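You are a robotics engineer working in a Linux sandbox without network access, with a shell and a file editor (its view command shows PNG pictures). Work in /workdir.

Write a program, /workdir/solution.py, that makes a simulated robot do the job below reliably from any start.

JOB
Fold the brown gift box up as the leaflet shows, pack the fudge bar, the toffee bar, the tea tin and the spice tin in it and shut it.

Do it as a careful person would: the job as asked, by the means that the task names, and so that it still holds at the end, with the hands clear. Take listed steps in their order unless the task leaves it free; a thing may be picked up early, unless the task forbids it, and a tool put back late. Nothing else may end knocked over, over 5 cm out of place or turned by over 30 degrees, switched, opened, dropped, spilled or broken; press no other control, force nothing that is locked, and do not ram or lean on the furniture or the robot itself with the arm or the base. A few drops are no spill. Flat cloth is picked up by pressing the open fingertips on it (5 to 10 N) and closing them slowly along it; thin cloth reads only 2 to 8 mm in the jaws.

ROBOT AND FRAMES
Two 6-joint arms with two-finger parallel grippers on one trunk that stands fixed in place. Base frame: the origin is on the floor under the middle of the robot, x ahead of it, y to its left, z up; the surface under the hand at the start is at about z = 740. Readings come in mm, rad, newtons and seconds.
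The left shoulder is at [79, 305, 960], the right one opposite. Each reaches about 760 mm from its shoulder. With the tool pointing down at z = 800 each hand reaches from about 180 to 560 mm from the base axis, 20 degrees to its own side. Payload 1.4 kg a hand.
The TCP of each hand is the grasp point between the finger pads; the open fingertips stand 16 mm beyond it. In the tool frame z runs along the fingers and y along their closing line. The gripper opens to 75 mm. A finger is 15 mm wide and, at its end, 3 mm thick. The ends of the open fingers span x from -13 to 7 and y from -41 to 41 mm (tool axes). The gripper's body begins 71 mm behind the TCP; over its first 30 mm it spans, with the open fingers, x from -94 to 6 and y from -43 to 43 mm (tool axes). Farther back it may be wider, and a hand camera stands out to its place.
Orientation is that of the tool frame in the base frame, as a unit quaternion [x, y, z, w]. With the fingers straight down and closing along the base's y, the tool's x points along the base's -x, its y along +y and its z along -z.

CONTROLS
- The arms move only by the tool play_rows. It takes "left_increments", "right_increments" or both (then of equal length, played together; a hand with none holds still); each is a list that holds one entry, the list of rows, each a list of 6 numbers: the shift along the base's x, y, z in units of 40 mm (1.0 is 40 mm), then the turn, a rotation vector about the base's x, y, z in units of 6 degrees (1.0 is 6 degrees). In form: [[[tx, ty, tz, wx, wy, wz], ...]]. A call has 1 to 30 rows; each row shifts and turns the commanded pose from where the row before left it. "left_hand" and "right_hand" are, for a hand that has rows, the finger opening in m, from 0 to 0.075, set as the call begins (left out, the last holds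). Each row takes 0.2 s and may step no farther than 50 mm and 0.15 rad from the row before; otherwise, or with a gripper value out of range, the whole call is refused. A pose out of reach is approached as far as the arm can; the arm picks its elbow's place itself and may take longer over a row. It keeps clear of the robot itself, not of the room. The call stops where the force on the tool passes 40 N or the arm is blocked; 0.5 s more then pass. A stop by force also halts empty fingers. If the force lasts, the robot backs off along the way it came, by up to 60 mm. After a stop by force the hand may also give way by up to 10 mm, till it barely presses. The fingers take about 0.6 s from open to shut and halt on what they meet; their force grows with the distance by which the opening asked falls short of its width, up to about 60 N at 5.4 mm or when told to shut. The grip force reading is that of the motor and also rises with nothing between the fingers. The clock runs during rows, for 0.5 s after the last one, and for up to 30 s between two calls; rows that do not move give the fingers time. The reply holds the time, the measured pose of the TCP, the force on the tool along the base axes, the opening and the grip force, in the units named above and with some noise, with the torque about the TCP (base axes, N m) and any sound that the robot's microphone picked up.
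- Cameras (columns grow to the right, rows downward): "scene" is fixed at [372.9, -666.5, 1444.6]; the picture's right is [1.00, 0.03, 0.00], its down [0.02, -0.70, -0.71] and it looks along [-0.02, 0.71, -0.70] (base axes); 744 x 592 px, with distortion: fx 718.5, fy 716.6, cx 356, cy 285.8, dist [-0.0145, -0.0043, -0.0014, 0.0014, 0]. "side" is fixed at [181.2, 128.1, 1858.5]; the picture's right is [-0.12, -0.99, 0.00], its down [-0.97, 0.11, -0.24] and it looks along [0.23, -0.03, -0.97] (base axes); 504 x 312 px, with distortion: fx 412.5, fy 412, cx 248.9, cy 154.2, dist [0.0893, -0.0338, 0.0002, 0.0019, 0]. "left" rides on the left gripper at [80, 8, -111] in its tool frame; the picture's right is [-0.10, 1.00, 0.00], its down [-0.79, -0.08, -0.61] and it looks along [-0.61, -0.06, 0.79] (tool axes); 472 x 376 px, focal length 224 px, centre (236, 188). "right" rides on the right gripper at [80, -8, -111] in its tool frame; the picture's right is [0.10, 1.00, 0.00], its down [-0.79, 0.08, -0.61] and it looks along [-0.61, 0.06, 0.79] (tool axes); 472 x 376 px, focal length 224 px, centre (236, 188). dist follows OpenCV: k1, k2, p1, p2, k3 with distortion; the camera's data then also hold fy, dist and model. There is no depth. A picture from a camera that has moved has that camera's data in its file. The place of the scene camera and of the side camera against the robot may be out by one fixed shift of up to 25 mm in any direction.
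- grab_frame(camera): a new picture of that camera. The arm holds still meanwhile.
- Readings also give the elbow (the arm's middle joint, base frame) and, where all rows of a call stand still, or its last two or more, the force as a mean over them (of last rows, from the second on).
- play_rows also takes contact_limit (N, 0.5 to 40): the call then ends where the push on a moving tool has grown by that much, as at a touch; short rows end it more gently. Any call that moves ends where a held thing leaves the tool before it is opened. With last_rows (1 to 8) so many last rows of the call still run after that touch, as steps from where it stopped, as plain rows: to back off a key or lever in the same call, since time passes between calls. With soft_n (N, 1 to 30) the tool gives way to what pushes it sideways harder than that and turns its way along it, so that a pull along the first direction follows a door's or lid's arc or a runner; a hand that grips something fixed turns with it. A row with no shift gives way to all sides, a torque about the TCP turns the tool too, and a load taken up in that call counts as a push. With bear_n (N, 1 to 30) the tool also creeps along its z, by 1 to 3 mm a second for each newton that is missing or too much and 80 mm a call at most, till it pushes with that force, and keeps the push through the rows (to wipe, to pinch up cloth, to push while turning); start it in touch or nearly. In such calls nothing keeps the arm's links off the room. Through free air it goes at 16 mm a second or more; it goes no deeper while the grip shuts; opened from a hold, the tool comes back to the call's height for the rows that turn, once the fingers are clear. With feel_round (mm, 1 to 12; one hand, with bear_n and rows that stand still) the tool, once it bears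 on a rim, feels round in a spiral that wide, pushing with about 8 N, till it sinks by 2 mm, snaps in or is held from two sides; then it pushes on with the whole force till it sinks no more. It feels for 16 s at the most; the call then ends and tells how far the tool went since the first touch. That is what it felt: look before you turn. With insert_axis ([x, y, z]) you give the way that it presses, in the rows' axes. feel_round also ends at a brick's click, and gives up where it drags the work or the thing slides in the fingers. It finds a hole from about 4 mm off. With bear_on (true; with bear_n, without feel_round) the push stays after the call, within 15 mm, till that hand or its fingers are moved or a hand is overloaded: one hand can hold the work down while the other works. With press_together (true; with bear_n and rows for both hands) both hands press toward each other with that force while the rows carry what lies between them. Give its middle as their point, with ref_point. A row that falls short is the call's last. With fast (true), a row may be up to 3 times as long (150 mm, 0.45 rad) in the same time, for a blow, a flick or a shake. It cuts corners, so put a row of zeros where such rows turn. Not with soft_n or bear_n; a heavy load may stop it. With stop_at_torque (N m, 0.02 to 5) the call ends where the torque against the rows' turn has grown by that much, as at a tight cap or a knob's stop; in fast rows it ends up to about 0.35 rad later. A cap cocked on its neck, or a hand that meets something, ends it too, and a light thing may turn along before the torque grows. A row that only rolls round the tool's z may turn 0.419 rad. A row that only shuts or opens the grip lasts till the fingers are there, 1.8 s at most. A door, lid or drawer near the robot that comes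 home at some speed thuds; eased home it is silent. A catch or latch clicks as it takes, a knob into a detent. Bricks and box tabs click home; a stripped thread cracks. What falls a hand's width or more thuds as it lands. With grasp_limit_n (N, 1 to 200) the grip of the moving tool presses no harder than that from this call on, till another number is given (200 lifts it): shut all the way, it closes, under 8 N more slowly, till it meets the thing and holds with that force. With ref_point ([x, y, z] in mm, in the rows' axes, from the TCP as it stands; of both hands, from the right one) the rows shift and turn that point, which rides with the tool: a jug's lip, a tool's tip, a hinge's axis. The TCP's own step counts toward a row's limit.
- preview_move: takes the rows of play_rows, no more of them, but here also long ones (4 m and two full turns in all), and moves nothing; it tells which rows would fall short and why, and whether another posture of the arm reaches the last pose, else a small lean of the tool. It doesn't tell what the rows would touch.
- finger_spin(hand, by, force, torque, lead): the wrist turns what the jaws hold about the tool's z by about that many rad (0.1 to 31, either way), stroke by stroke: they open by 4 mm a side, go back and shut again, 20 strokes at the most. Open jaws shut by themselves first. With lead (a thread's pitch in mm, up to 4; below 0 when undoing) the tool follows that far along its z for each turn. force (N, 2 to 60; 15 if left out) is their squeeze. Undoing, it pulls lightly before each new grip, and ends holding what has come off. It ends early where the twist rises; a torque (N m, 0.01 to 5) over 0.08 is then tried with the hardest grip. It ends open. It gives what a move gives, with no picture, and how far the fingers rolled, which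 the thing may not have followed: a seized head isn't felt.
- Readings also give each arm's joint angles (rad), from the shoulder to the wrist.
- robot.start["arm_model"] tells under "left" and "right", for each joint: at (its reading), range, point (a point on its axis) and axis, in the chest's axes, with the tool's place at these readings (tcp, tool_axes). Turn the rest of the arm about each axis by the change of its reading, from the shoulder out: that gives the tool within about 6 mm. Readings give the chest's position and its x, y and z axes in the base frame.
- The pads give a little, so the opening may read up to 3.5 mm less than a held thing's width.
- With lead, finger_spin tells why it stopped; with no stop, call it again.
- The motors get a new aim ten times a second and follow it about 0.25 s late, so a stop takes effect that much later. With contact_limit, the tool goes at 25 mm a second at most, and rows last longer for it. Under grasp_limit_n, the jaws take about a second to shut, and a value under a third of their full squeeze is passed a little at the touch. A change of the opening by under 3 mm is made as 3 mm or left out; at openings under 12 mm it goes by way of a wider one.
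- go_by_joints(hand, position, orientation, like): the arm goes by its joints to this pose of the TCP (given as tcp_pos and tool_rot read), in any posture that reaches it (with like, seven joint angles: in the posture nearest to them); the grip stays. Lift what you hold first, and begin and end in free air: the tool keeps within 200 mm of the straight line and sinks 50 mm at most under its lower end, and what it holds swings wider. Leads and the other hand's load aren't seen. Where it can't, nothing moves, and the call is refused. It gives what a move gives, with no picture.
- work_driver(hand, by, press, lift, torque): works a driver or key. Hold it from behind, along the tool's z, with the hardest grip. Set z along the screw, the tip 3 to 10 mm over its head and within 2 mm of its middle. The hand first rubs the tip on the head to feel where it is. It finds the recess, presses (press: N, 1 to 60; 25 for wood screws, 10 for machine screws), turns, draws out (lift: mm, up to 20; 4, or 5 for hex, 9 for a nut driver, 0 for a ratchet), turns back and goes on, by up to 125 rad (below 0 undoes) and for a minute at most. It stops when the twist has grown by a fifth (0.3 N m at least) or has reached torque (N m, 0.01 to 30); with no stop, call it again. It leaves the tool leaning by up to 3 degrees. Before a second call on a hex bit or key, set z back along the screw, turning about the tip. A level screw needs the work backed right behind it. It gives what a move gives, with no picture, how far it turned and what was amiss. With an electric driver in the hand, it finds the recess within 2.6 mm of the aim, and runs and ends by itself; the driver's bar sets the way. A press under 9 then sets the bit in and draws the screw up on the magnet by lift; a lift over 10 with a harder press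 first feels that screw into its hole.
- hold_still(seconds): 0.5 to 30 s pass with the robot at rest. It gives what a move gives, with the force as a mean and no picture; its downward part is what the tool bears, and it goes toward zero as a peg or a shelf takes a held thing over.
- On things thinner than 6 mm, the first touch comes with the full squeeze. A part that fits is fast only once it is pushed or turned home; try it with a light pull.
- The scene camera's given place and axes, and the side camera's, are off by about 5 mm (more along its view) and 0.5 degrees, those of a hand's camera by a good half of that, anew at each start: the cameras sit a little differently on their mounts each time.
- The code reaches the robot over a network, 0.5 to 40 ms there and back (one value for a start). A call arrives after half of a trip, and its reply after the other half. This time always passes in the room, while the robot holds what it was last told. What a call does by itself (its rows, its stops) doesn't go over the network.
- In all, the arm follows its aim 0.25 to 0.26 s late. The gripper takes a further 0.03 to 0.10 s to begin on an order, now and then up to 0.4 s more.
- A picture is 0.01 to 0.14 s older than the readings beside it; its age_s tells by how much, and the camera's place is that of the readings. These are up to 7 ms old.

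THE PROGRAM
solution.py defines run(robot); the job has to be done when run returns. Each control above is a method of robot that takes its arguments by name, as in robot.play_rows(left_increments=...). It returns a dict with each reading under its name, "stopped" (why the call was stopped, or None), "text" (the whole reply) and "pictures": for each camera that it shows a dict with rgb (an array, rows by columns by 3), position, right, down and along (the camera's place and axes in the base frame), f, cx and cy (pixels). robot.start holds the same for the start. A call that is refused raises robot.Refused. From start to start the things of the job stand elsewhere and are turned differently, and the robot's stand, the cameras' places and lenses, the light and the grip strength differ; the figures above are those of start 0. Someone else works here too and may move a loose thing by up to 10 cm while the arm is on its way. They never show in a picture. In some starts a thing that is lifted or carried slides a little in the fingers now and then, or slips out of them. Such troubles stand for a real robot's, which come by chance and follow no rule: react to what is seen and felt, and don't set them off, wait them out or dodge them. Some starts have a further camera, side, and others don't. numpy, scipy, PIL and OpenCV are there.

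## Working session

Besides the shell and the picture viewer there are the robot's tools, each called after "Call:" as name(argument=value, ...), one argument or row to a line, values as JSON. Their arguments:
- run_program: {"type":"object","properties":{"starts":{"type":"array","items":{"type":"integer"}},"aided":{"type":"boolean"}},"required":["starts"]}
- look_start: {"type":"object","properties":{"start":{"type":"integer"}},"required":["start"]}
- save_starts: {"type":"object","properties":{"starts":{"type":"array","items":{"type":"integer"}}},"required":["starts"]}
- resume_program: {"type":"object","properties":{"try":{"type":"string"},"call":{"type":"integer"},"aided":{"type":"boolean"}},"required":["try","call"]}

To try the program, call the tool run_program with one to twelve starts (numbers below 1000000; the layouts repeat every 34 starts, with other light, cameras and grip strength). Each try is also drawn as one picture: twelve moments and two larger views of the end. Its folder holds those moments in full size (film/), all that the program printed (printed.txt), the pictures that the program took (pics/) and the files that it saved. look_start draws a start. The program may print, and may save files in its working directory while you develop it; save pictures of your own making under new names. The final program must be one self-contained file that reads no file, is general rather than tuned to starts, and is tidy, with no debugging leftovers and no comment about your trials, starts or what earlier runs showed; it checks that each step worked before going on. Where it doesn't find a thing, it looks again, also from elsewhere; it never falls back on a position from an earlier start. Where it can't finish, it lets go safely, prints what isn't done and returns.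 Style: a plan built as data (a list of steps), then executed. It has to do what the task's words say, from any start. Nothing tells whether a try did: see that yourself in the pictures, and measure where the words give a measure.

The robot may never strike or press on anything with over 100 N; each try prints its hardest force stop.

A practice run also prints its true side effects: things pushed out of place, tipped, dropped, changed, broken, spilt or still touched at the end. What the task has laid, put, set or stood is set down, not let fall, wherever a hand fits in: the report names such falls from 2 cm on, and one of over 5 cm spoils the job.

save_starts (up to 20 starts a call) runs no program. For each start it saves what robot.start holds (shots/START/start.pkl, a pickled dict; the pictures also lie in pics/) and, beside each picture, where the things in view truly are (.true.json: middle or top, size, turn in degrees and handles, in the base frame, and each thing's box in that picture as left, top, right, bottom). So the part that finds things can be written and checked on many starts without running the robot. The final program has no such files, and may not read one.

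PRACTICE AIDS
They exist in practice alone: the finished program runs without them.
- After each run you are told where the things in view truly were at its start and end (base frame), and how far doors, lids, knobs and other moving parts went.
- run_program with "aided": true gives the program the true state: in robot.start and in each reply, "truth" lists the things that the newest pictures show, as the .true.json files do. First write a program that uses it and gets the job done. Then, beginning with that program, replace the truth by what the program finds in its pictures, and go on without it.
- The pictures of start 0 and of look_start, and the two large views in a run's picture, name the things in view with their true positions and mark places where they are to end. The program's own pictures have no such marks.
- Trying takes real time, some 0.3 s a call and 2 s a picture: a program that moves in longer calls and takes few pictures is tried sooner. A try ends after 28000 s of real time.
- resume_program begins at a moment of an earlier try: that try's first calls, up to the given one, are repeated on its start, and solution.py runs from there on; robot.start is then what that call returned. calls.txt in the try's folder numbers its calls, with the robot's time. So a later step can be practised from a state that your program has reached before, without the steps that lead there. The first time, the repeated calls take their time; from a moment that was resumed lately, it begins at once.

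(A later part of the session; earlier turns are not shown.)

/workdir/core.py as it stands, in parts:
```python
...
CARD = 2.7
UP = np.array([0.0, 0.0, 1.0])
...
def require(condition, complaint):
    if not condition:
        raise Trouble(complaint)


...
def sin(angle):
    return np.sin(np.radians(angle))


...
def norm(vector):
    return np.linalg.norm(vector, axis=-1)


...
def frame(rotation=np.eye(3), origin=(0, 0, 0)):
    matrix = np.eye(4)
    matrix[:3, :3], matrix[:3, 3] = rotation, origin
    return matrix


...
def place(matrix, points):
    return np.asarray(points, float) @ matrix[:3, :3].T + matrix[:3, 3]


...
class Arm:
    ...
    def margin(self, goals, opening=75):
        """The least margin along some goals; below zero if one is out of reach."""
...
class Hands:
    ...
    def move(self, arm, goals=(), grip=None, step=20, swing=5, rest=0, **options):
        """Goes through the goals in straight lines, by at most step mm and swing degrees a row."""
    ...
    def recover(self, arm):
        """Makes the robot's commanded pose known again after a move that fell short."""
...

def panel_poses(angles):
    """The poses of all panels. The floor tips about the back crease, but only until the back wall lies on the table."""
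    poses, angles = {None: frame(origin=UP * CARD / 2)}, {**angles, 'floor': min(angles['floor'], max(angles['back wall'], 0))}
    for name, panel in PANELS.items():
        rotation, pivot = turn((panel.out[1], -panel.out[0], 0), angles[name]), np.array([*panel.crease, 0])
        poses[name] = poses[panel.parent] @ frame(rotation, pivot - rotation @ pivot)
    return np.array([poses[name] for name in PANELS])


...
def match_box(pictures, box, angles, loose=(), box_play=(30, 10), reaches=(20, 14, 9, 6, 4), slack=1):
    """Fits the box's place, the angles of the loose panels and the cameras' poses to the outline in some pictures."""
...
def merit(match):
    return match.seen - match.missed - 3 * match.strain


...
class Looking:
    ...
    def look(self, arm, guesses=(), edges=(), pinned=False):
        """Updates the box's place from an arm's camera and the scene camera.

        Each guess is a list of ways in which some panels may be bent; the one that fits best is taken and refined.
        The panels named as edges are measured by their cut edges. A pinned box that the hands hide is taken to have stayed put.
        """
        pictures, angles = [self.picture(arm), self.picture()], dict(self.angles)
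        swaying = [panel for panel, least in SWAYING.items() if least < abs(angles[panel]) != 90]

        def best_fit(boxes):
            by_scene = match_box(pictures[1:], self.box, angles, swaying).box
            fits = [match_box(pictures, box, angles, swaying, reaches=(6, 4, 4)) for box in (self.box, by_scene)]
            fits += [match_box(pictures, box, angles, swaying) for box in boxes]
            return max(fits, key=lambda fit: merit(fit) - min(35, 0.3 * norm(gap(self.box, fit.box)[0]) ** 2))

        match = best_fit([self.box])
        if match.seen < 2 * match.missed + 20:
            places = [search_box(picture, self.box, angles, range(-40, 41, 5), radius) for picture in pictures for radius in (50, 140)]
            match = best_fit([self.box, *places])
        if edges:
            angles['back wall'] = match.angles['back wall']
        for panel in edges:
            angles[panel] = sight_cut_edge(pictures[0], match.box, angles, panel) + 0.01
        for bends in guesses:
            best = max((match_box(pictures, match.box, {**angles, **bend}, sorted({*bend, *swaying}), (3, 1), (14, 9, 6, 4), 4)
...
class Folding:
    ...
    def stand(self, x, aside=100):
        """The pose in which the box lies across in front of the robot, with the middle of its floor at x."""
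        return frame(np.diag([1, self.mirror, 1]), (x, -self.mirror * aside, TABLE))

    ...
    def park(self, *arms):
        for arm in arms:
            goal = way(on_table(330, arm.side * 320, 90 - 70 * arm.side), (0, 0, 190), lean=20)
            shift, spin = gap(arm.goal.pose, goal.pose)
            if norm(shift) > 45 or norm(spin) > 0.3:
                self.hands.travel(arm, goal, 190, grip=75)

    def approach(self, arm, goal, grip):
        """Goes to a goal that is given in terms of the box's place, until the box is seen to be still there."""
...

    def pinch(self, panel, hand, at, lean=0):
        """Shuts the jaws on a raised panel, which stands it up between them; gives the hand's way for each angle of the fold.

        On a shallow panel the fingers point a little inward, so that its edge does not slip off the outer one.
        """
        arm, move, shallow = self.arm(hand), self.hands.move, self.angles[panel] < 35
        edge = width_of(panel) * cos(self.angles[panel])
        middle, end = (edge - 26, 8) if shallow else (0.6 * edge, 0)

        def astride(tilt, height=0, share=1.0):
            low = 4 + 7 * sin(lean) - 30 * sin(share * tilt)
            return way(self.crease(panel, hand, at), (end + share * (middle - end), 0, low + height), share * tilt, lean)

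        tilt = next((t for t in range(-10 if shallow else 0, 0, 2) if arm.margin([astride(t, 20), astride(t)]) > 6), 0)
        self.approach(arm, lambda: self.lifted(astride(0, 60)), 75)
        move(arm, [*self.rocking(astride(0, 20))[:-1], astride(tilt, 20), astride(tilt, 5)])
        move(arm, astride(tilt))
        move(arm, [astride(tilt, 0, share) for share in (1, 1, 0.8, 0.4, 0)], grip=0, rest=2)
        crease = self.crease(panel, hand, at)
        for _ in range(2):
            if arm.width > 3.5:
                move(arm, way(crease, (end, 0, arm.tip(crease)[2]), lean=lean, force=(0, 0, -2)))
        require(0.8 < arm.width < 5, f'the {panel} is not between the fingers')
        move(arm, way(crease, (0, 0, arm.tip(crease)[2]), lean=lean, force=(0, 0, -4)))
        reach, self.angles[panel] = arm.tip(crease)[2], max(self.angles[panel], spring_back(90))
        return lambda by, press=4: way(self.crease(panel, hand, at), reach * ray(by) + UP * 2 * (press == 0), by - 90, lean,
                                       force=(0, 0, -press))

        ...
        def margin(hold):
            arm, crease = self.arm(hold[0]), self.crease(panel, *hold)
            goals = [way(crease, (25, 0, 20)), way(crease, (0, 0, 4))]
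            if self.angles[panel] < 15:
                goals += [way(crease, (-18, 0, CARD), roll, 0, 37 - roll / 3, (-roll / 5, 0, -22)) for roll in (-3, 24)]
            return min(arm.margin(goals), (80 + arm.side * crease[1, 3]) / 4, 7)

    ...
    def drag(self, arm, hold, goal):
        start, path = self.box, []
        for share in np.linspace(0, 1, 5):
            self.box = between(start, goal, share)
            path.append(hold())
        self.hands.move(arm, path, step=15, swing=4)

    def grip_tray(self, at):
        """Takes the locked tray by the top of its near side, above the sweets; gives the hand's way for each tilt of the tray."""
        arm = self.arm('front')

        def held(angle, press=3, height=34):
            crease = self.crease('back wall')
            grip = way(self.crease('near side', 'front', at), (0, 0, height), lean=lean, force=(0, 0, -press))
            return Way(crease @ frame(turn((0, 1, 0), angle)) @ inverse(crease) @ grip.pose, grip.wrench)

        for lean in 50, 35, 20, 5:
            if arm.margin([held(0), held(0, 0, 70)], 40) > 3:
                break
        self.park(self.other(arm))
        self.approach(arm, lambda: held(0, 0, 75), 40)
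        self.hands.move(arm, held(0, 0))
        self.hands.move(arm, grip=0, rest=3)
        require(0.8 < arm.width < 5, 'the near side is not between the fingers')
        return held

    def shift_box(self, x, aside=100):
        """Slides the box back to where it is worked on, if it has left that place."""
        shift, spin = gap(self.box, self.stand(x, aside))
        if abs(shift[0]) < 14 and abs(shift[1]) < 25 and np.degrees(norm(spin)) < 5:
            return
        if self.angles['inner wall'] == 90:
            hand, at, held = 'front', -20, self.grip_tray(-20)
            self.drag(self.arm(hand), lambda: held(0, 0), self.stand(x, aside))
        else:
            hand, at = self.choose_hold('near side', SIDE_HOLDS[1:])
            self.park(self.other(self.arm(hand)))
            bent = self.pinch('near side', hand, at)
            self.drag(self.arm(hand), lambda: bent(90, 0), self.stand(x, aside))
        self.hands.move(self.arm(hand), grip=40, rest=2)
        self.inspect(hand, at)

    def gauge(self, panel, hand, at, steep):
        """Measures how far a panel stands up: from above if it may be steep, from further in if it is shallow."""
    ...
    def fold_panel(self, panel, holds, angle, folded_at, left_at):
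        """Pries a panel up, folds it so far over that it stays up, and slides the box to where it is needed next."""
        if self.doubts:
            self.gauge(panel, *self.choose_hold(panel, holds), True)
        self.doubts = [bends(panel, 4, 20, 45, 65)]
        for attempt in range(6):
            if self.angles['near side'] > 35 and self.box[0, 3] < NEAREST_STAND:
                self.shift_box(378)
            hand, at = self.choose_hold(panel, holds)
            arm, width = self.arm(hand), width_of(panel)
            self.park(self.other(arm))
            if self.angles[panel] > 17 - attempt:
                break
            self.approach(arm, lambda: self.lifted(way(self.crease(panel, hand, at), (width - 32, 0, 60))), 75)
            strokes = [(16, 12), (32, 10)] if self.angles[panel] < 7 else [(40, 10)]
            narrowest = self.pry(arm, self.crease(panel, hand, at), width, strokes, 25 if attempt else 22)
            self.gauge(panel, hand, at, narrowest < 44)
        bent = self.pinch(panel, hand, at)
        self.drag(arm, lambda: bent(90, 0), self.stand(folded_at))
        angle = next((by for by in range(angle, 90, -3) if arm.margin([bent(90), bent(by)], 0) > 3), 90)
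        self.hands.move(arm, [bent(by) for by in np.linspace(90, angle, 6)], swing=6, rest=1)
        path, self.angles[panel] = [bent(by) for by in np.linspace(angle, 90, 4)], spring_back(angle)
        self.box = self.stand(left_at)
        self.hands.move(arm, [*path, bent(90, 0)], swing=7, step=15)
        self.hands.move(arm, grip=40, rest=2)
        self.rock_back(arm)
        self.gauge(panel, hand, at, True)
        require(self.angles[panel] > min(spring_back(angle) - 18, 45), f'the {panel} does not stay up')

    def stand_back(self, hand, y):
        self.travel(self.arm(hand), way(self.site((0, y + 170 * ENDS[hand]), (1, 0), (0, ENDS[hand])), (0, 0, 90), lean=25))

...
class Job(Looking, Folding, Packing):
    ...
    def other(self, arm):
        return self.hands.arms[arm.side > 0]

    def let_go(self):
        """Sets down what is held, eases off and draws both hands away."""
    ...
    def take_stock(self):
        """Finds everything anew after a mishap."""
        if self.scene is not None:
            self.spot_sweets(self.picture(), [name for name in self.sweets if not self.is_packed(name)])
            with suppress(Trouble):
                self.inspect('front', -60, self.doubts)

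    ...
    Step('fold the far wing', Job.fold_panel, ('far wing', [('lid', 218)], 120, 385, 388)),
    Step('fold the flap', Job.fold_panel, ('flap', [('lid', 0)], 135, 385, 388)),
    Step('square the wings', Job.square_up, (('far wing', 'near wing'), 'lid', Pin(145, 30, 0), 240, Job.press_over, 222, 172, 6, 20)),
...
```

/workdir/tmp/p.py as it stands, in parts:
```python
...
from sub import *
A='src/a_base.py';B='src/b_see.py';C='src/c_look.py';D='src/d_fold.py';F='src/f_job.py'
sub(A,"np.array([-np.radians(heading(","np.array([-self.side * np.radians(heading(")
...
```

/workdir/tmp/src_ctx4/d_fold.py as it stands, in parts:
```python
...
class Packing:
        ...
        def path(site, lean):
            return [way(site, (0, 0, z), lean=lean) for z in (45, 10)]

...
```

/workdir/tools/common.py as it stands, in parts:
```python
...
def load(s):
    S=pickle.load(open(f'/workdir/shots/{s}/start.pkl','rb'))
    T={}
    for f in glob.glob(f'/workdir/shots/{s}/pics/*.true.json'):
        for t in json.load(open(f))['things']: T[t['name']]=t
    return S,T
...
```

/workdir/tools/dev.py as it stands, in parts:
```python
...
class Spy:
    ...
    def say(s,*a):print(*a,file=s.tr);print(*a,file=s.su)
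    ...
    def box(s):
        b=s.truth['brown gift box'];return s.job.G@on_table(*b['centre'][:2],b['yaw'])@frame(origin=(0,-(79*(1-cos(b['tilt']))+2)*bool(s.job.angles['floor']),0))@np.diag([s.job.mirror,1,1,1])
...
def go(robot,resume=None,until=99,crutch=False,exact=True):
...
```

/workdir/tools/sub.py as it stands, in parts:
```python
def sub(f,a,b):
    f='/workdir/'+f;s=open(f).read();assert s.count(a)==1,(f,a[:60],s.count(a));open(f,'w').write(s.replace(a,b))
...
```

```bash
cd /workdir && cp -r src src_085 && python - <<'E'
import sys;sys.path.insert(0,'tools')
from sub import sub
f='src/d_fold.py'
sub(f,'''    def pinch(self, panel, hand, at, lean=0):''','''    def pinch(self, panel, hand, at, lean=0, spare=0):''')
sub(f,'''does not slip off the outer one.
''','''does not slip off the outer one.
        On a steep one they keep spare mm off the crease, where they would jam a fold past square.
''')
sub(f,'''low = 4 + 7 * sin(lean) - 30 * sin(share * tilt)''','''low = 4 + spare * (not shallow) + 7 * sin(lean) - 30 * sin(share * tilt)''')
sub(f,'''        bent = self.pinch(panel, hand, at)
        self.drag(arm, lambda: bent(90, 0), self.stand(folded_at))''','''        bent = self.pinch(panel, hand, at, spare=10)
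        self.drag(arm, lambda: bent(90, 0), self.stand(folded_at))''')
sub(f,'''    def stand_back(self''','''    def fold_flap(self, *details):
        """Folds the flap until it stays steep enough to be steered in behind the front wall."""
        for _ in range(3):
            self.fold_panel('flap', *details)
            if self.angles['flap'] > 62:
                return

    def stand_back(self''')
sub(f,'''        """Takes the locked tray by the top of its near side, above the sweets; gives the hand's way for each tilt of the tray."""
        arm = self.arm('front')
''','''        """Takes the locked tray by the top of its near side, above the sweets; gives the hand's way for each tilt of the tray.

        A tray that has stayed rocked into the air is set down.
        """
        arm = self.arm('front')
''')
sub(f,'''            if arm.margin([held(0), held(0, 0, 70)], 40) > 3:
                break
        self.park(self.other(arm))
        self.approach(arm, lambda: held(0, 0, 75), 40)
        self.hands.move(arm, held(0, 0))
        self.hands.move(arm, grip=0, rest=3)
        require(0.8 < arm.width < 5, 'the near side is not between the fingers')
        return held''','''            if arm.margin([held(0), held(floor_tilt(self.angles), 0, 70)], 40) > 3:
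                break
        self.park(self.other(arm))
        self.approach(arm, lambda: held(floor_tilt(self.angles), 0, 75), 40)
        self.hands.move(arm, held(floor_tilt(self.angles), 0))
        self.hands.move(arm, grip=0, rest=3)
        require(0.8 < arm.width < 5, 'the near side is not between the fingers')
        if self.angles['floor']:
            self.hands.move(arm, [held(angle, 0) for angle in np.linspace(floor_tilt(self.angles), 0, 6)])
            self.angles['floor'] = 0
        return held''')
sub(f,'''        if abs(shift[0]) < 14 and abs(shift[1]) < 25 and np.degrees(norm(spin)) < 5:''','''        if abs(shift[0]) < 14 and abs(shift[1]) < 25 and np.degrees(norm(spin)) < 5 and not self.angles['floor']:''')
sub(f,'''"""Slides the box back to where it is worked on, if it has left that place."""''','''"""Puts the box back on its floor where it is worked on, if it has left that place."""''')
f='src/b_see.py'
sub(f,'''def panel_poses(angles):
    """The poses of all panels. The floor tips about the back crease, but only until the back wall lies on the table."""
    poses, angles = {None: frame(origin=UP * CARD / 2)}, {**angles, 'floor': min(angles['floor'], max(angles['back wall'], 0))}''','''def floor_tilt(angles):
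    """The floor tips about the back crease, but only until the back wall lies on the table."""
    return min(angles['floor'], max(angles['back wall'], 0))


def panel_poses(angles):
    poses, angles = {None: frame(origin=UP * CARD / 2)}, {**angles, 'floor': floor_tilt(angles)}''')
f='src/c_look.py'
sub(f,'''is taken to have stayed put.
''','''is taken to have stayed put.
        An empty box with its back wall folded can rest on its floor or on its lid.
''')
sub(f,'''        match = best_fit([self.box])
''','''        if 'back wall' in swaying and not pinned and not any(map(self.is_packed, self.sweets)):
            rests = [{**angles, 'floor': tilt} for tilt in (0, 90)]
            angles = max(rests, key=lambda rest: merit(match_box(pictures, self.box, rest, swaying)))
        match = best_fit([self.box])
''')
f='src/f_job.py'
sub(f,'''Job.fold_panel, ('flap', [('lid', 0)], 135, 385, 388)''','''Job.fold_flap, ([('lid', 0)], 135, 385, 388)''')
E
sh tools/build.sh; grep -n "def is_packed" -A6 core.py; grep -n "def holds" -A5 core.py; cat tools/dry.py | head -60; cat tools/dryall.sh
```

```text
1447:    def is_packed(self, name):
1448-        return self.holds(self.sweets[name])
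1449-
1450-    def resight(self, name, arm):
1451-        """Looks at a sweet again; gives by how many mm or degrees it was off, or infinity if it is not seen."""
1452-        site = self.sweets[name]
1453-        if self.spot_sweets(self.picture(arm), [name]):
1444:    def holds(self, site):
1445-        return (abs(place(inverse(self.box), site[:3, 3])[:2]) < (68, 62)).all()
1446-
1447-    def is_packed(self, name):
1448-        return self.holds(self.sweets[name])
1449-
"""dry run of solution.py with a kinematic fake robot: python dry.py start ; prints margins under thresholds"""
import sys,os;sys.path[:0]=['/workdir/tools','/workdir']
from lib1 import *
from common import load
import dev
class Fake:
    class Refused(Exception):pass
    def __init__(s,n):
        s.start,Tr=load(n);s.start['truth']=list(Tr.values());s.st={k:v for k,v in s.start.items() if k!='pictures'};s.st['text']='time_s';s.st['stopped']=None
        s.k={h:Kin(s.start['arm_model'][h],np.array(s.start['chest position'])) for h in H};s.W={}
        s.c={h:T(Ro.from_quat(s.st[h+'_tool_rot']).as_matrix(),s.st[h+'_tcp_pos']) for h in H}
    def q(s,h):return np.array(s.st[h+'_joint angles'])[Kin.IDX]
    def set(s,h,c,q):
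        s.c[h]=c;s.st[h+'_joint angles']=list(np.insert(q,2,0));s.st[h+'_tcp_pos']=list(c[:3,3]);s.st[h+'_tool_rot']=list(Ro.from_matrix(c[:3,:3]).as_quat())
    def warn(s,kind,v,lim,*a):
        k=(dev.caller(),kind)
        if v<lim and v<s.W.get(k,(1e9,))[0]:s.W[k]=(round(float(v)),*a)
    def play_rows(s,**kw):
        s.st=dict(s.st);h,o=H if 'left_increments' in kw else H[::-1];q=s.q(h);rows=kw[h+'_increments'][0]
        if h+'_hand' in kw:
            g=kw.get('grasp_limit_n');s.st[h+'_width']=kw[h+'_hand']*1000 or (66 if g<13 else (61 if sys._getframe(3).f_locals['grip'].spin%180==90 and 'bar' in sys._getframe(3).f_locals['name'] else 47) if g<30 else 2.2 if dev.caller()[:5] in('pinch','grip_') else 8*(dev.caller()[:4]=='seat'))
        tr={n:cKDTree(v) for n,v in parts(s.k[o],s.q(o),o,s.st[o+'_width']).items()}
        for i,r in enumerate(rows):
            assert np.linalg.norm(r[:3])<1.25 and np.linalg.norm(r[3:])<1.43
            s.c[h]=T(Ro.from_rotvec(np.radians(r[3:])*6).as_matrix()@s.c[h][:3,:3],s.c[h][:3,3]+np.array(r[:3])*40);q,e=s.k[h].ik(s.c[h],q)
            m=np.degrees(np.minimum(q-s.k[h].rng[:,0],s.k[h].rng[:,1]-q));s.warn('joint',m.min()-e,1.5,h,'J%d'%(m.argmin()+1))
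            if i%2 and i<len(rows)-1:continue
            pp=parts(s.k[h],q,h,s.st[h+'_width'])
            d=min((tr[n].query(v,distance_upper_bound=80)[0].min()-22*((m=='cam')+(n=='cam')),m,n) for m,v in pp.items() for n in tr);s.warn('arms',d[0],25,h,*d[1:])
            for n,v in pp.items():s.warn('chest',np.hypot(np.maximum(v[:,0]-150,0),np.maximum(abs(v[:,2]-822)-30,0)).min()-25*(n=='cam'),20,h,n)
        s.set(h,s.c[h],q);s.st['time_s']+=.2*len(rows)+.5
        return s.st
    def hold_still(s,seconds):return s.st
    def grab_frame(s,camera):return dict(pictures=s.start['pictures'],truth=s.start['truth'])
if __name__=='__main__':
    os.makedirs('/workdir/tmp/dry'+sys.argv[1],exist_ok=True);os.chdir('/workdir/tmp/dry'+sys.argv[1]);import solution;F=Fake(int(sys.argv[1]))
    try:solution.run(F)
    finally:
        print(sys.argv[1],*[l.strip() for l in open('sum.txt') if l[:2]!='=='],round(F.st['time_s']),*[' '.join(map(str,(*k,*v))) for k,v in F.W.items()],sep=' | ')
#!/bin/sh
cd /workdir; for s in "$@"; do echo $s; done | xargs -P2 -n1 python tools/dry.py | sed 's/DONE[^|]*/ok /' | cut -c1-330
```

```bash
cd /workdir && sh tools/dryall.sh 22 23 && cat > solution.py <<'E'
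import sys,os; sys.path.insert(0,'/workdir/tools')
import dev,core
def run(robot):
    n=int(os.getcwd().split('start')[-1])
    if n in(154,155):
        old=core.Job.fold_panel;done=[]
        def fp(s,panel,holds,angle,*a):
            if panel=='flap' and not done:done.append(1);angle={154:93,155:112}[n]
            old(s,panel,holds,angle,*a)
        core.Job.fold_panel=fp
    dev.go(robot)
E
python - <<'E'
import sys;sys.path.insert(0,'/workdir/tools')
from common import load
for n in(154,155,156,157):print(n,load(n%34)[1]['brown gift box']['yaw'])
E
```

```text
22 | room 12.0 toffee bar fud 37,33/-38,422 tof -34,-25/67,-412 tea -34,38/83,395 spi 37,-30/201,-488 | ok | 721
23 | room 12.0 fudge bar fud -34,-25/-259,-122 tof 37,33/398,101 tea 37,-30/-243,-359 spi -34,38/220,150 | ok | 754
154 -165.0
155 148.0
156 48.0
157 156.0
```

```bash
cd /workdir && sed -i 's/154,155/156,155/; s/{154:93/{156:93/' solution.py && cat solution.py
```

```text
import sys,os; sys.path.insert(0,'/workdir/tools')
import dev,core
def run(robot):
    n=int(os.getcwd().split('start')[-1])
    if n in(156,155):
        old=core.Job.fold_panel;done=[]
        def fp(s,panel,holds,angle,*a):
            if panel=='flap' and not done:done.append(1);angle={156:93,155:112}[n]
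            old(s,panel,holds,angle,*a)
        core.Job.fold_panel=fp
    dev.go(robot)
```

Call:
run_program(
  starts=[275,281,155,156],
  aided=true,
)

```text
start 275: the program ran to its end; ended at 938 s after 610 calls; force stops 0; side effects: none; picture: runs/088_start275/film.png
truly, at the start (base frame, mm): brown gift box middle [462.0, 22.0, 741.0], turned 156.0 degrees; fudge bar middle [471.0, 487.0, 751.0], turned 90.0 degrees; brown gift box inside top [461.0, 20.0, 743.0], turned 156.0 degrees; toffee bar middle [230.0, -288.0, 751.0], turned 99.0 degrees; tea tin middle [397.0, 354.0, 751.0], turned -39.0 degrees; spice tin middle [506.0, -376.0, 751.0], turned -88.0 degrees; brown gift box right lid wing middle [288.0, -129.0, 741.0], turned to 0.0 degrees (shut 90.0, open 0.0); brown gift box lid middle [380.0, -165.0, 741.0], turned to 0.0 degrees (shut 90.0, open 0.0); brown gift box right back ear middle [320.0, -30.0, 741.0], turned to 0.0 degrees (shut 90.0, open 0.0); brown gift box back wall middle [420.0, -74.0, 741.0], turned to -0.0 degrees (shut 90.0, open 0.0); brown gift box lid flap middle [342.0, -252.0, 741.0], turned to 0.0 degrees (shut 90.0, open 0.0); brown gift box left lid wing middle [470.0, -208.0, 741.0], turned to 0.0 degrees (shut 90.0, open 0.0); brown gift box right side middle [361.0, 66.0, 741.0], turned to -0.0 degrees (shut 90.0, open 0.0); brown gift box left back ear middle [520.0, -117.0, 741.0], turned to 0.0 degrees (shut 90.0, open 0.0); brown gift box right front ear middle [403.0, 162.0, 741.0], turned to -0.0 degrees (shut 90.0, open 0.0); brown gift box left side middle [562.0, -22.0, 741.0], turned to -0.0 degrees (shut 90.0, open 0.0)
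truly, at the end (base frame, mm): brown gift box middle [382.0, 31.0, 741.0], turned 180.0 degrees; fudge bar middle [346.0, 61.0, 754.0], turned -90.0 degrees; brown gift box inside top [382.0, 29.0, 743.0], turned 180.0 degrees; toffee bar middle [414.0, -5.0, 754.0], turned -90.0 degrees; tea tin middle [417.0, 62.0, 754.0], turned -135.0 degrees; spice tin middle [343.0, -12.0, 754.0], turned 14.0 degrees; brown gift box wall top middle [382.0, 107.0, 793.0], turned to 89.0 degrees (shut 90.0, open 0.0); brown gift box right front ear middle [327.0, 107.0, 767.0], turned to 89.6 degrees (shut 90.0, open 0.0); brown gift box front wall middle [382.0, 110.0, 767.0], turned to 89.4 degrees (shut 90.0, open 0.0); brown gift box lid flap middle [382.0, 99.0, 773.0], turned to 87.8 degrees (shut 90.0, open 0.0); brown gift box inner wall middle [382.0, 103.0, 767.0], turned to 90.2 degrees (shut 90.0, open 0.0); brown gift box left front ear middle [437.0, 107.0, 767.0], turned to 89.6 degrees (shut 90.0, open 0.0); brown gift box right back ear middle [326.0, -45.0, 767.0], turned to 89.4 degrees (shut 90.0, open 0.0); brown gift box back wall middle [382.0, -49.0, 767.0], turned to 87.5 degrees (shut 90.0, open 0.0); brown gift box lid middle [382.0, 24.0, 793.0], turned to 91.8 degrees (shut 90.0, open 0.0); brown gift box right lid wing middle [302.0, 27.0, 774.0], turned to 89.4 degrees (shut 90.0, open 0.0)
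truly, parts that move: brown gift box right lid wing turns from 90 (shut) to 0 (open) degrees: 0 at the start, 0 to 172 on the way, 89.4 at the end; brown gift box lid turns from 90 (shut) to 0 (open) degrees: 0 at the start, -1.7 to 92.3 on the way, 91.8 at the end; brown gift box right back ear turns from 90 (shut) to 0 (open) degrees: 0 at the start, -78.5 to 171.8 on the way, 89.4 at the end; brown gift box back wall turns from 90 (shut) to 0 (open) degrees: -0 at the start, -1.8 to 90.5 on the way, 87.5 at the end; brown gift box lid flap turns from 90 (shut) to 0 (open) degrees: 0 at the start, 0 to 134.4 on the way, 87.8 at the end; brown gift box left lid wing turns from 90 (shut) to 0 (open) degrees: 0 at the start, 0 to 172 on the way, 92.3 at the end; brown gift box right side turns from 90 (shut) to 0 (open) degrees: -0 at the start, -0 to 161.1 on the way, 89.5 at the end; brown gift box left back ear turns from 90 (shut) to 0 (open) degrees: 0 at the start, -78 to 171.2 on the way, 89.4 at the end

start 281: the program ran to its end; ended at 912 s after 586 calls; force stops 0; side effects: none; picture: runs/088_start281/film.png
truly, at the start (base frame, mm): brown gift box middle [439.0, 117.0, 741.0], turned 164.0 degrees; fudge bar middle [443.0, 497.0, 751.0], turned 90.0 degrees; brown gift box inside top [438.0, 115.0, 743.0], turned 164.0 degrees; toffee bar middle [547.0, -190.0, 751.0], turned -177.0 degrees; tea tin middle [572.0, 417.0, 751.0], turned 175.0 degrees; spice tin middle [453.0, -269.0, 751.0], turned 86.0 degrees; brown gift box right side middle [333.0, 148.0, 741.0], turned to -0.0 degrees (shut 90.0, open 0.0); brown gift box right front ear middle [363.0, 249.0, 741.0], turned to -0.0 degrees (shut 90.0, open 0.0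); brown gift box right back ear middle [304.0, 48.0, 741.0], turned to 0.0 degrees (shut 90.0, open 0.0); brown gift box front wall middle [468.0, 218.0, 741.0], turned to -0.0 degrees (shut 90.0, open 0.0); brown gift box back wall middle [409.0, 16.0, 741.0], turned to -0.0 degrees (shut 90.0, open 0.0); brown gift box wall top middle [476.0, 245.0, 741.0], turned to -0.0 degrees (shut 90.0, open 0.0); brown gift box lid flap middle [355.0, -170.0, 741.0], turned to 0.0 degrees (shut 90.0, open 0.0); brown gift box right lid wing middle [285.0, -54.0, 741.0], turned to 0.0 degrees (shut 90.0, open 0.0); brown gift box inner wall middle [484.0, 273.0, 741.0], turned to -0.0 degrees (shut 90.0, open 0.0); brown gift box lid middle [381.0, -79.0, 741.0], turned to -0.0 degrees (shut 90.0, open 0.0)
truly, at the end (base frame, mm): brown gift box middle [383.0, 32.0, 741.0], turned -179.0 degrees; fudge bar middle [346.0, 58.0, 754.0], turned -89.0 degrees; brown gift box inside top [383.0, 30.0, 743.0], turned -179.0 degrees; toffee bar middle [418.0, -2.0, 754.0], turned -89.0 degrees; tea tin middle [415.0, 63.0, 754.0], turned 76.0 degrees; spice tin middle [348.0, -11.0, 754.0], turned 173.0 degrees; brown gift box wall top middle [383.0, 108.0, 793.0], turned to 90.0 degrees (shut 90.0, open 0.0); brown gift box front wall middle [383.0, 111.0, 767.0], turned to 89.4 degrees (shut 90.0, open 0.0); brown gift box lid flap middle [383.0, 100.0, 773.0], turned to 87.8 degrees (shut 90.0, open 0.0); brown gift box inner wall middle [383.0, 104.0, 767.0], turned to 89.2 degrees (shut 90.0, open 0.0); brown gift box left front ear middle [437.0, 109.0, 767.0], turned to 89.6 degrees (shut 90.0, open 0.0); brown gift box right back ear middle [329.0, -44.0, 767.0], turned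 to 89.5 degrees (shut 90.0, open 0.0); brown gift box back wall middle [384.0, -48.0, 767.0], turned to 87.5 degrees (shut 90.0, open 0.0); brown gift box lid middle [383.0, 25.0, 793.0], turned to 91.8 degrees (shut 90.0, open 0.0); brown gift box right lid wing middle [304.0, 28.0, 774.0], turned to 91.0 degrees (shut 90.0, open 0.0); brown gift box right side middle [300.0, 31.0, 767.0], turned to 90.6 degrees (shut 90.0, open 0.0)
truly, parts that move: brown gift box right side turns from 90 (shut) to 0 (open) degrees: -0 at the start, -0 to 161 on the way, 90.6 at the end; brown gift box right front ear turns from 90 (shut) to 0 (open) degrees: -0 at the start, -78.1 to 169.7 on the way, 89.6 at the end; brown gift box right back ear turns from 90 (shut) to 0 (open) degrees: 0 at the start, -78.1 to 171.9 on the way, 89.5 at the end; brown gift box front wall turns from 90 (shut) to 0 (open) degrees: -0 at the start, -0 to 90.5 on the way, 89.4 at the end; brown gift box back wall turns from 90 (shut) to 0 (open) degrees: -0 at the start, -1.8 to 90.5 on the way, 87.5 at the end; brown gift box wall top turns from 90 (shut) to 0 (open) degrees: -0 at the start, -0 to 97.4 on the way, 90 at the end; brown gift box lid flap turns from 90 (shut) to 0 (open) degrees: 0 at the start, 0 to 134.5 on the way, 87.8 at the end; brown gift box right lid wing turns from 90 (shut) to 0 (open) degrees: 0 at the start, 0 to 172 on the way, 91 at the end

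start 155: the program ran to its end; ended at 938 s after 605 calls; force stops 0; side effects: none; picture: runs/088_start155/film.png
truly, at the start (base frame, mm): brown gift box middle [469.0, -20.0, 741.0], turned 148.0 degrees; fudge bar middle [361.0, 397.0, 751.0], turned 120.0 degrees; brown gift box inside top [468.0, -22.0, 743.0], turned 148.0 degrees; toffee bar middle [453.0, -414.0, 751.0], turned 139.0 degrees; tea tin middle [483.0, 259.0, 751.0], turned -129.0 degrees; spice tin middle [586.0, -231.0, 751.0], turned 81.0 degrees; brown gift box lid middle [361.0, -194.0, 741.0], turned to 0.0 degrees (shut 90.0, open 0.0); brown gift box right lid wing middle [275.0, -144.0, 741.0], turned to 0.0 degrees (shut 90.0, open 0.0); brown gift box lid flap middle [311.0, -274.0, 741.0], turned to 0.0 degrees (shut 90.0, open 0.0); brown gift box back wall middle [414.0, -109.0, 741.0], turned to -0.0 degrees (shut 90.0, open 0.0); brown gift box left lid wing middle [443.0, -249.0, 741.0], turned to 0.0 degrees (shut 90.0, open 0.0); brown gift box right side middle [376.0, 38.0, 741.0], turned to -0.0 degrees (shut 90.0, open 0.0); brown gift box right front ear middle [432.0, 127.0, 741.0], turned to -0.0 degrees (shut 90.0, open 0.0); brown gift box right back ear middle [321.0, -51.0, 741.0], turned to 0.0 degrees (shut 90.0, open 0.0); brown gift box left back ear middle [507.0, -167.0, 741.0], turned to 0.0 degrees (shut 90.0, open 0.0); brown gift box front wall middle [524.0, 69.0, 741.0], turned to -0.0 degrees (shut 90.0, open 0.0)
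truly, at the end (base frame, mm): brown gift box middle [384.0, 33.0, 741.0], turned -179.0 degrees; fudge bar middle [346.0, 61.0, 754.0], turned 91.0 degrees; brown gift box inside top [384.0, 31.0, 743.0], turned -179.0 degrees; toffee bar middle [418.0, 1.0, 754.0], turned -89.0 degrees; tea tin middle [419.0, 67.0, 754.0], turned 155.0 degrees; spice tin middle [346.0, -4.0, 754.0], turned 169.0 degrees; brown gift box wall top middle [384.0, 109.0, 792.0], turned to 90.6 degrees (shut 90.0, open 0.0); brown gift box right front ear middle [329.0, 108.0, 767.0], turned to 89.6 degrees (shut 90.0, open 0.0); brown gift box front wall middle [384.0, 112.0, 767.0], turned to 89.4 degrees (shut 90.0, open 0.0); brown gift box lid flap middle [384.0, 101.0, 773.0], turned to 87.8 degrees (shut 90.0, open 0.0); brown gift box inner wall middle [384.0, 105.0, 767.0], turned to 88.6 degrees (shut 90.0, open 0.0); brown gift box left front ear middle [438.0, 109.0, 767.0], turned to 89.6 degrees (shut 90.0, open 0.0); brown gift box right back ear middle [330.0, -43.0, 767.0], turned to 89.5 degrees (shut 90.0, open 0.0); brown gift box back wall middle [385.0, -47.0, 767.0], turned to 87.5 degrees (shut 90.0, open 0.0); brown gift box lid middle [384.0, 26.0, 793.0], turned to 91.8 degrees (shut 90.0, open 0.0); brown gift box right lid wing middle [306.0, 29.0, 774.0], turned to 93.8 degrees (shut 90.0, open 0.0)
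truly, parts that move: brown gift box lid turns from 90 (shut) to 0 (open) degrees: 0 at the start, -3 to 92.4 on the way, 91.8 at the end; brown gift box right lid wing turns from 90 (shut) to 0 (open) degrees: 0 at the start, 0 to 172 on the way, 93.8 at the end; brown gift box lid flap turns from 90 (shut) to 0 (open) degrees: 0 at the start, 0 to 133.6 on the way, 87.8 at the end; brown gift box back wall turns from 90 (shut) to 0 (open) degrees: -0 at the start, -1.9 to 90.5 on the way, 87.5 at the end; brown gift box left lid wing turns from 90 (shut) to 0 (open) degrees: 0 at the start, 0 to 172 on the way, 92.2 at the end; brown gift box right side turns from 90 (shut) to 0 (open) degrees: -0 at the start, -0 to 160.9 on the way, 90.5 at the end; brown gift box right front ear turns from 90 (shut) to 0 (open) degrees: -0 at the start, -77.8 to 171.2 on the way, 89.6 at the end; brown gift box right back ear turns from 90 (shut) to 0 (open) degrees: 0 at the start, -77.7 to 171.9 on the way, 89.5 at the end

start 156: the program ran to its end; ended at 1008 s after 669 calls; force stops 0; side effects: none; picture: runs/088_start156/film.png
truly, at the start (base frame, mm): brown gift box middle [459.0, 28.0, 741.0], turned 48.0 degrees; fudge bar middle [487.0, 278.0, 751.0], turned -177.0 degrees; brown gift box inside top [458.0, 29.0, 743.0], turned 48.0 degrees; toffee bar middle [346.0, -325.0, 751.0], turned -19.0 degrees; tea tin middle [353.0, 413.0, 751.0], turned -144.0 degrees; spice tin middle [557.0, -270.0, 751.0], turned 8.0 degrees; brown gift box left side middle [386.0, -54.0, 741.0], turned to -0.0 degrees (shut 90.0, open 0.0); brown gift box lid middle [306.0, 164.0, 741.0], turned to -0.0 degrees (shut 90.0, open 0.0); brown gift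 box left back ear middle [308.0, 15.0, 741.0], turned to 0.0 degrees (shut 90.0, open 0.0); brown gift box left lid wing middle [238.0, 92.0, 741.0], turned to 0.0 degrees (shut 90.0, open 0.0); brown gift box back wall middle [381.0, 97.0, 741.0], turned to -0.0 degrees (shut 90.0, open 0.0); brown gift box left front ear middle [464.0, -124.0, 741.0], turned to -0.0 degrees (shut 90.0, open 0.0); brown gift box lid flap middle [236.0, 227.0, 741.0], turned to 0.0 degrees (shut 90.0, open 0.0); brown gift box right lid wing middle [370.0, 240.0, 741.0], turned to 0.0 degrees (shut 90.0, open 0.0); brown gift box right back ear middle [454.0, 179.0, 741.0], turned to 0.0 degrees (shut 90.0, open 0.0); brown gift box front wall middle [537.0, -42.0, 741.0], turned to -0.0 degrees (shut 90.0, open 0.0)
truly, at the end (base frame, mm): brown gift box middle [385.0, -27.0, 741.0], turned -1.0 degrees; fudge bar middle [422.0, 8.0, 754.0], turned 89.0 degrees; brown gift box inside top [385.0, -25.0, 743.0], turned -1.0 degrees; toffee bar middle [346.0, -53.0, 754.0], turned 90.0 degrees; tea tin middle [349.0, 14.0, 754.0], turned 108.0 degrees; spice tin middle [418.0, -66.0, 754.0], turned 106.0 degrees; brown gift box wall top middle [384.0, -103.0, 793.0], turned to 89.6 degrees (shut 90.0, open 0.0); brown gift box left front ear middle [329.0, -102.0, 767.0], turned to 89.6 degrees (shut 90.0, open 0.0); brown gift box front wall middle [383.0, -107.0, 767.0], turned to 89.4 degrees (shut 90.0, open 0.0); brown gift box lid flap middle [384.0, -95.0, 773.0], turned to 87.8 degrees (shut 90.0, open 0.0); brown gift box inner wall middle [384.0, -99.0, 767.0], turned to 89.6 degrees (shut 90.0, open 0.0); brown gift box right front ear middle [438.0, -104.0, 767.0],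 turned to 89.6 degrees (shut 90.0, open 0.0); brown gift box left back ear middle [330.0, 50.0, 767.0], turned to 89.5 degrees (shut 90.0, open 0.0); brown gift box back wall middle [386.0, 53.0, 767.0], turned to 87.5 degrees (shut 90.0, open 0.0); brown gift box right back ear middle [441.0, 48.0, 767.0], turned to 89.4 degrees (shut 90.0, open 0.0); brown gift box lid middle [385.0, -20.0, 793.0], turned to 91.8 degrees (shut 90.0, open 0.0)
truly, parts that move: brown gift box left side turns from 90 (shut) to 0 (open) degrees: -0 at the start, -0 to 160.8 on the way, 90.3 at the end; brown gift box lid turns from 90 (shut) to 0 (open) degrees: -0 at the start, -2.4 to 92.1 on the way, 91.8 at the end; brown gift box left back ear turns from 90 (shut) to 0 (open) degrees: 0 at the start, -77.5 to 171 on the way, 89.5 at the end; brown gift box left lid wing turns from 90 (shut) to 0 (open) degrees: 0 at the start, 0 to 172 on the way, 93 at the end; brown gift box back wall turns from 90 (shut) to 0 (open) degrees: -0 at the start, -1.9 to 90.5 on the way, 87.5 at the end; brown gift box left front ear turns from 90 (shut) to 0 (open) degrees: -0 at the start, -77.5 to 171.3 on the way, 89.6 at the end; brown gift box lid flap turns from 90 (shut) to 0 (open) degrees: 0 at the start, 0 to 134.1 on the way, 87.8 at the end; brown gift box right lid wing turns from 90 (shut) to 0 (open) degrees: 0 at the start, 0 to 172 on the way, 93.1 at the end
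```

```bash
cd /workdir && for s in 275 281 155 156; do echo "--- $s"; grep -v "^==" runs/088_start$s/sum.txt | cut -c1-170; grep "^== 1[1-6]" runs/088_start$s/sum.txt | tr '\n' ' '; echo; done; for s in 155 156; do echo "--- $s";sed -n '/== 13/,/== 14/p' runs/088_start$s/trace.txt | tail -17; done; sed -n '/== 10/,/== 12/p' runs/088_start275/trace.txt | grep "B:\|BW"
```

```text
--- 275
gauge 1,0,0 mirror -1.0 -1,-1,0,-2,-1,1 0,-1,0,-1,0,-1
   room 8.1 fudge bar fud -36,-29/-36,-30 tof 34,41/32,36 tea 37,-28/35,-31 spi -39,48/-39,42
DONE
== 11 fold back wall up 332-351 t520 BW:31 == 12 fold near wing 351-389 t577 BW:26 nw:61 == 13 fold far wing 389-426 t633 fw:61 == 14 fold flap 426-463 t690 flap:69 == 15 square wings 463-494 t742 BW:23 nw:90 fw:93 == 16 slide box to where both hands reach it 494-506 t757 
--- 281
gauge 0,0,0 mirror -1.0 0,0,0,-1,0,2 0,-1,0,-2,2,0
   room 11.1 fudge bar fud -38,-26/-37,-26 tof 35,38/34,35 tea 32,-29/33,-30 spi -39,48/-36,42
DONE
== 11 fold back wall up 312-331 t498 BW:31 == 12 fold near wing 331-369 t556 BW:27 nw:61 == 13 fold far wing 369-406 t611 fw:61 == 14 fold flap 406-446 t672 flap:69 == 15 square wings 446-477 t724 BW:23 nw:91 fw:94 == 16 slide box to where both hands reach it 477-489 t740 
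--- 155
gauge -1,-1,0 mirror -1.0 0,-1,0,2,-2,2 0,0,0,-2,-1,-4
   room 9.9 fudge bar fud -39,-27/-38,-28 tof 34,36/34,32 tea 35,-31/35,-34 spi -41,44/-38,37
   look 599 is_shut:1363 err 0,0,-1 BW 91/88 lid 84/92 VISION
DONE nw:94
== 11 fold back wall up 315-334 t504 BW:31 == 12 fold near wing 334-372 t561 BW:26 nw:61 == 13 fold far wing 372-409 t619 fw:61 == 14 fold flap 409-464 t702 flap:70 == 15 square wings 464-496 t753 BW:23 nw:94 fw:92 == 16 slide box to where both hands reach it 496-508 t769 
--- 156
gauge -2,1,0 mirror 1.0 0,0,-1,-3,2,0 0,-1,-1,3,-3,4
   look 217 gauge:1058 err 2,2,0 fs 16/25 VISION
   room 5.1 spice tin fud 36,37/36,36 tof -39,-26/-38,-28 tea -39,47/-37,39 spi 35,-38/35,-39
   look 637 gauge_li:1279 err 2,0,0 BW 17/23 lid 7/-1 VISION
DONE fw:93
== 11 fold back wall up 371-390 t573 BW:31 == 12 fold near wing 390-428 t629 BW:26 nw:61 == 13 fold far wing 428-469 t689 fw:60 == 14 fold flap 469-524 t771 flap:71 == 15 square wings 524-556 t822 BW:23 nw:93 fw:94 == 16 slide box to where both hands reach it 556-568 t839 
--- 155
   look 446 gauge:1058 err 1,2,0 flap 58/57
447 gauge:1057 r e-1,1,1 F3,1,1 w75 
   look 449 gauge:1058 err 1,2,0 flap 58/57
450 approach:903<pinch r e-1,-1,-2 F4,2,1 w75 
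   look 452 approach:904<pinch err 1,0,0
453 pinch:955 r e0,-2,-2 F-2,0,1 w75 B:(382,97,0,21)
454 pinch:956 r e1,-1,-2 F-1,0,1 w75 
455 pinch:957 r e1,-1,-1 F-3,-3,1 w2 B:(384,93,0,24) flap:88
456 pinch:963 r e2,0,-7 F-2,-1,2 w2 
457 drag:1010 r e2,1,-2 F0,2,3 w2 
458 fold_pan:1082 r e0,1,1 F-2,-4,5 w2 B:(384,91,0,27) flap:134
459 fold_pan:1085 r e-3,2,-1 F-1,0,-1 w2 flap:90
460 fold_pan:1086 r e-1,3,0 F-2,-1,0 w40 B:(382,94,0,25) flap:70
461 rock_bac:886 r e-1,0,0 F0,0,-1 w40 B:(382,101,0,0)
462 gauge:1057 r e-1,1,1 F-4,-3,-1 w75 
   look 464 gauge:1058 err 1,1,0 flap 72/70
== 14 fold flap 409-464 t702 flap:70
--- 156
   look 506 gauge:1058 err 0,1,0 flap 51/51
507 gauge:1057 l e-1,-2,-1 F-2,2,-1 w75 
   look 509 gauge:1058 err -1,1,0 flap 52/51
510 approach:903<pinch l e0,-1,1 F1,-1,1 w75 
   look 512 approach:904<pinch err 0,2,0
513 pinch:955 l e-2,-2,0 F1,0,2 w75 B:(385,-104,0,20)
514 pinch:956 l e-1,-2,1 F-1,0,2 w75 
515 pinch:957 l e-2,1,2 F-2,2,1 w2 B:(385,-99,0,24) flap:87
516 pinch:963 l e-1,0,-2 F-2,2,2 w2 
517 drag:1010 l e0,-2,0 F3,-2,-1 w2 B:(385,-94,0,25)
518 fold_pan:1082 l e0,-1,-3 F-2,2,2 w2 B:(389,-96,0,27) flap:134
519 fold_pan:1085 l e-4,0,-4 F-2,0,-2 w2 B:(385,-91,0,27) flap:90
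520 fold_pan:1086 l e-4,0,-4 F0,0,-2 w40 B:(385,-93,0,23) flap:71
521 rock_bac:886 l e-1,0,-2 F-1,1,-2 w40 B:(385,-100,0,0)
522 gauge:1057 l e1,-1,2 F-5,2,-1 w75 
   look 524 gauge:1058 err -1,2,-1 flap 73/71
== 14 fold flap 469-524 t771 flap:71
338 raise_ba:1296 l e2,-1,5 F-2,2,5 w2 B:(385,170,0,88) BW:88
339 raise_ba:1297 l e1,2,-2 F1,0,2 w2 B:(383,100,0,0) BW:31
   look 345 inspect:790<raise_ba err 1,1,0 BW 31/31
   look 348 gauge_li:1279 err 1,1,0 BW 30/31
== 11 fold back wall up 332-351 t520 BW:31
356 pry:930 r e-2,0,-3 F0,0,1 w75 B:(383,92,0,24) BW:28
357 pry:931 r e-1,-1,-1 F1,-1,3 w75 B:(383,90,0,28)
371 rock_bac:886 r e-2,0,-1 F0,-1,-2 w75 B:(382,100,0,0)
378 pinch:955 r e0,0,0 F0,-1,2 w75 B:(382,95,0,20)
380 pinch:957 r e9,1,10 F-2,-2,7 w2 B:(384,93,0,27) nw:87
385 fold_pan:1086 r e1,-1,0 F0,0,0 w40 B:(385,95,1,20) nw:61
386 rock_bac:886 r e0,-1,-2 F1,-1,-1 w40 B:(385,100,1,0)
== 12 fold near wing 351-389 t577 BW:26 nw:61
```

```bash
cd /workdir; sed -n 335,385p runs/085_start275/calls.txt | awk '{printf "%s:%s%s ", $1,$2,substr($4,1,1)}'
```

```text
335:493.3p 336:496.0p 337:496.1g 338:496.1g 339:497.5p 340:498.8p 341:503.5p 342:507.2p 343:508.0p 344:509.1p 345:510.0p 346:512.5p 347:512.5g 348:512.6g 349:517.5p 350:517.5g 351:517.5g 352:522.7p 353:522.7g 354:522.7g 355:525.5p 356:528.1p 357:528.1g 358:528.1g 359:531.7p 360:532.9p 361:534.0p 362:535.6p 363:536.9p 364:538.5p 365:539.3p 366:540.4p 367:541.5p 368:542.6p 369:544.2p 370:545.8p 371:546.9p 372:548.1p 373:550.1p 374:553.2p 375:555.5p 376:555.5g 377:555.5g 378:558.2p 379:559.7p 380:560.8p 381:562.6p 382:563.9p 383:566.4p 384:566.4g 385:568.8p 
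```

```bash
cd /workdir && cat > solution.py <<'E'
import sys,os,pickle,traceback; sys.path.insert(0,'/workdir/tools')
import dev,core,bench
from core import *
def run(robot):
    j=bench.load(robot,'088_start275',12);R=j.robot
    j.angles['floor']=90;j.box=R.box();j.angles['floor']=0
    for a in j.hands.arms:j.hands.recover(a)
    try:
        j.gauge('near wing','lid',218,False);R.say('floor',j.angles['floor'])
        j.gauge('far wing','lid',218,False);R.say('floor',j.angles['floor'])
        j.gauge('flap','lid',0,False);R.say('floor',j.angles['floor'])
        j.let_go();j.take_stock();R.say('stock floor',j.angles['floor'])
        j.shift_box(388);R.say('shift floor',j.angles['floor'])
    except Exception:R.say(traceback.format_exc()[-700:])
    pickle.dump(dict(log=R.log),open('log.pkl','wb'))
E
```

```text
(no output)
```

Call:
resume_program(
  try="085_start275",
  call=374,
  aided=true,
)

```text
start 275: the program ran to its end; ended at 594 s after 37 calls; force stops 0; side effects: none; picture: runs/089_start275/film.png
truly, at the start (base frame, mm): brown gift box middle [462.0, 22.0, 741.0], turned 156.0 degrees; fudge bar middle [471.0, 487.0, 751.0], turned 90.0 degrees; brown gift box inside top [461.0, 20.0, 743.0], turned 156.0 degrees; toffee bar middle [230.0, -288.0, 751.0], turned 99.0 degrees; tea tin middle [397.0, 354.0, 751.0], turned -39.0 degrees; spice tin middle [506.0, -376.0, 751.0], turned -88.0 degrees; brown gift box right lid wing middle [288.0, -129.0, 741.0], turned to 0.0 degrees (shut 90.0, open 0.0); brown gift box lid middle [380.0, -165.0, 741.0], turned to 0.0 degrees (shut 90.0, open 0.0); brown gift box right back ear middle [320.0, -30.0, 741.0], turned to 0.0 degrees (shut 90.0, open 0.0); brown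 gift box back wall middle [420.0, -74.0, 741.0], turned to -0.0 degrees (shut 90.0, open 0.0); brown gift box lid flap middle [342.0, -252.0, 741.0], turned to 0.0 degrees (shut 90.0, open 0.0); brown gift box left lid wing middle [470.0, -208.0, 741.0], turned to 0.0 degrees (shut 90.0, open 0.0); brown gift box right side middle [361.0, 66.0, 741.0], turned to -0.0 degrees (shut 90.0, open 0.0); brown gift box left back ear middle [520.0, -117.0, 741.0], turned to 0.0 degrees (shut 90.0, open 0.0); brown gift box right front ear middle [403.0, 162.0, 741.0], turned to -0.0 degrees (shut 90.0, open 0.0); brown gift box left side middle [562.0, -22.0, 741.0], turned to -0.0 degrees (shut 90.0, open 0.0)
truly, at the end (base frame, mm): brown gift box middle [384.0, 102.0, 741.0], turned -180.0 degrees; fudge bar middle [471.0, 487.0, 751.0], turned 90.0 degrees; brown gift box inside top [384.0, 100.0, 743.0], turned -180.0 degrees; toffee bar middle [391.0, -419.0, 751.0], turned 70.0 degrees; tea tin middle [367.0, 399.0, 751.0], turned -29.0 degrees; spice tin middle [506.0, -376.0, 751.0], turned -88.0 degrees; brown gift box wall top middle [383.0, 178.0, 793.0], turned to 89.3 degrees (shut 90.0, open 0.0); brown gift box inner wall middle [383.0, 174.0, 767.0], turned to 89.9 degrees (shut 90.0, open 0.0); brown gift box front wall middle [383.0, 181.0, 767.0], turned to 89.4 degrees (shut 90.0, open 0.0); brown gift box left front ear middle [438.0, 178.0, 767.0], turned to 89.6 degrees (shut 90.0, open 0.0); brown gift box right front ear middle [329.0, 178.0, 767.0], turned to 89.6 degrees (shut 90.0, open 0.0); brown gift box left side middle [468.0, 102.0, 767.0], turned to 90.0 degrees (shut 90.0, open 0.0); brown gift box right side middle [300.0, 102.0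, 767.0], turned to 90.8 degrees (shut 90.0, open 0.0); brown gift box left back ear middle [439.0, 25.0, 767.0], turned to 87.3 degrees (shut 90.0, open 0.0); brown gift box right back ear middle [329.0, 25.0, 767.0], turned to 87.1 degrees (shut 90.0, open 0.0); brown gift box back wall middle [384.0, 0.0, 754.0], turned to 28.5 degrees (shut 90.0, open 0.0)
truly, parts that move: brown gift box right lid wing turns from 90 (shut) to 0 (open) degrees: 0 at the start, 0 to 54.7 on the way, 23.5 at the end; brown gift box lid turns from 90 (shut) to 0 (open) degrees: 0 at the start, -0.7 to 0.2 on the way, -0.3 at the end; brown gift box right back ear turns from 90 (shut) to 0 (open) degrees: 0 at the start, -78.3 to 171.7 on the way, 87.1 at the end; brown gift box back wall turns from 90 (shut) to 0 (open) degrees: -0 at the start, -1.7 to 88.4 on the way, 28.5 at the end; brown gift box lid flap turns from 90 (shut) to 0 (open) degrees: 0 at the start, 0 to 0.5 on the way, 0.5 at the end; brown gift box left lid wing turns from 90 (shut) to 0 (open) degrees: 0 at the start, 0 to 0.4 on the way, 0.4 at the end; brown gift box right side turns from 90 (shut) to 0 (open) degrees: -0 at the start, -0 to 161.1 on the way, 90.8 at the end; brown gift box left back ear turns from 90 (shut) to 0 (open) degrees: 0 at the start, -78.5 to 171.9 on the way, 87.3 at the end
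```

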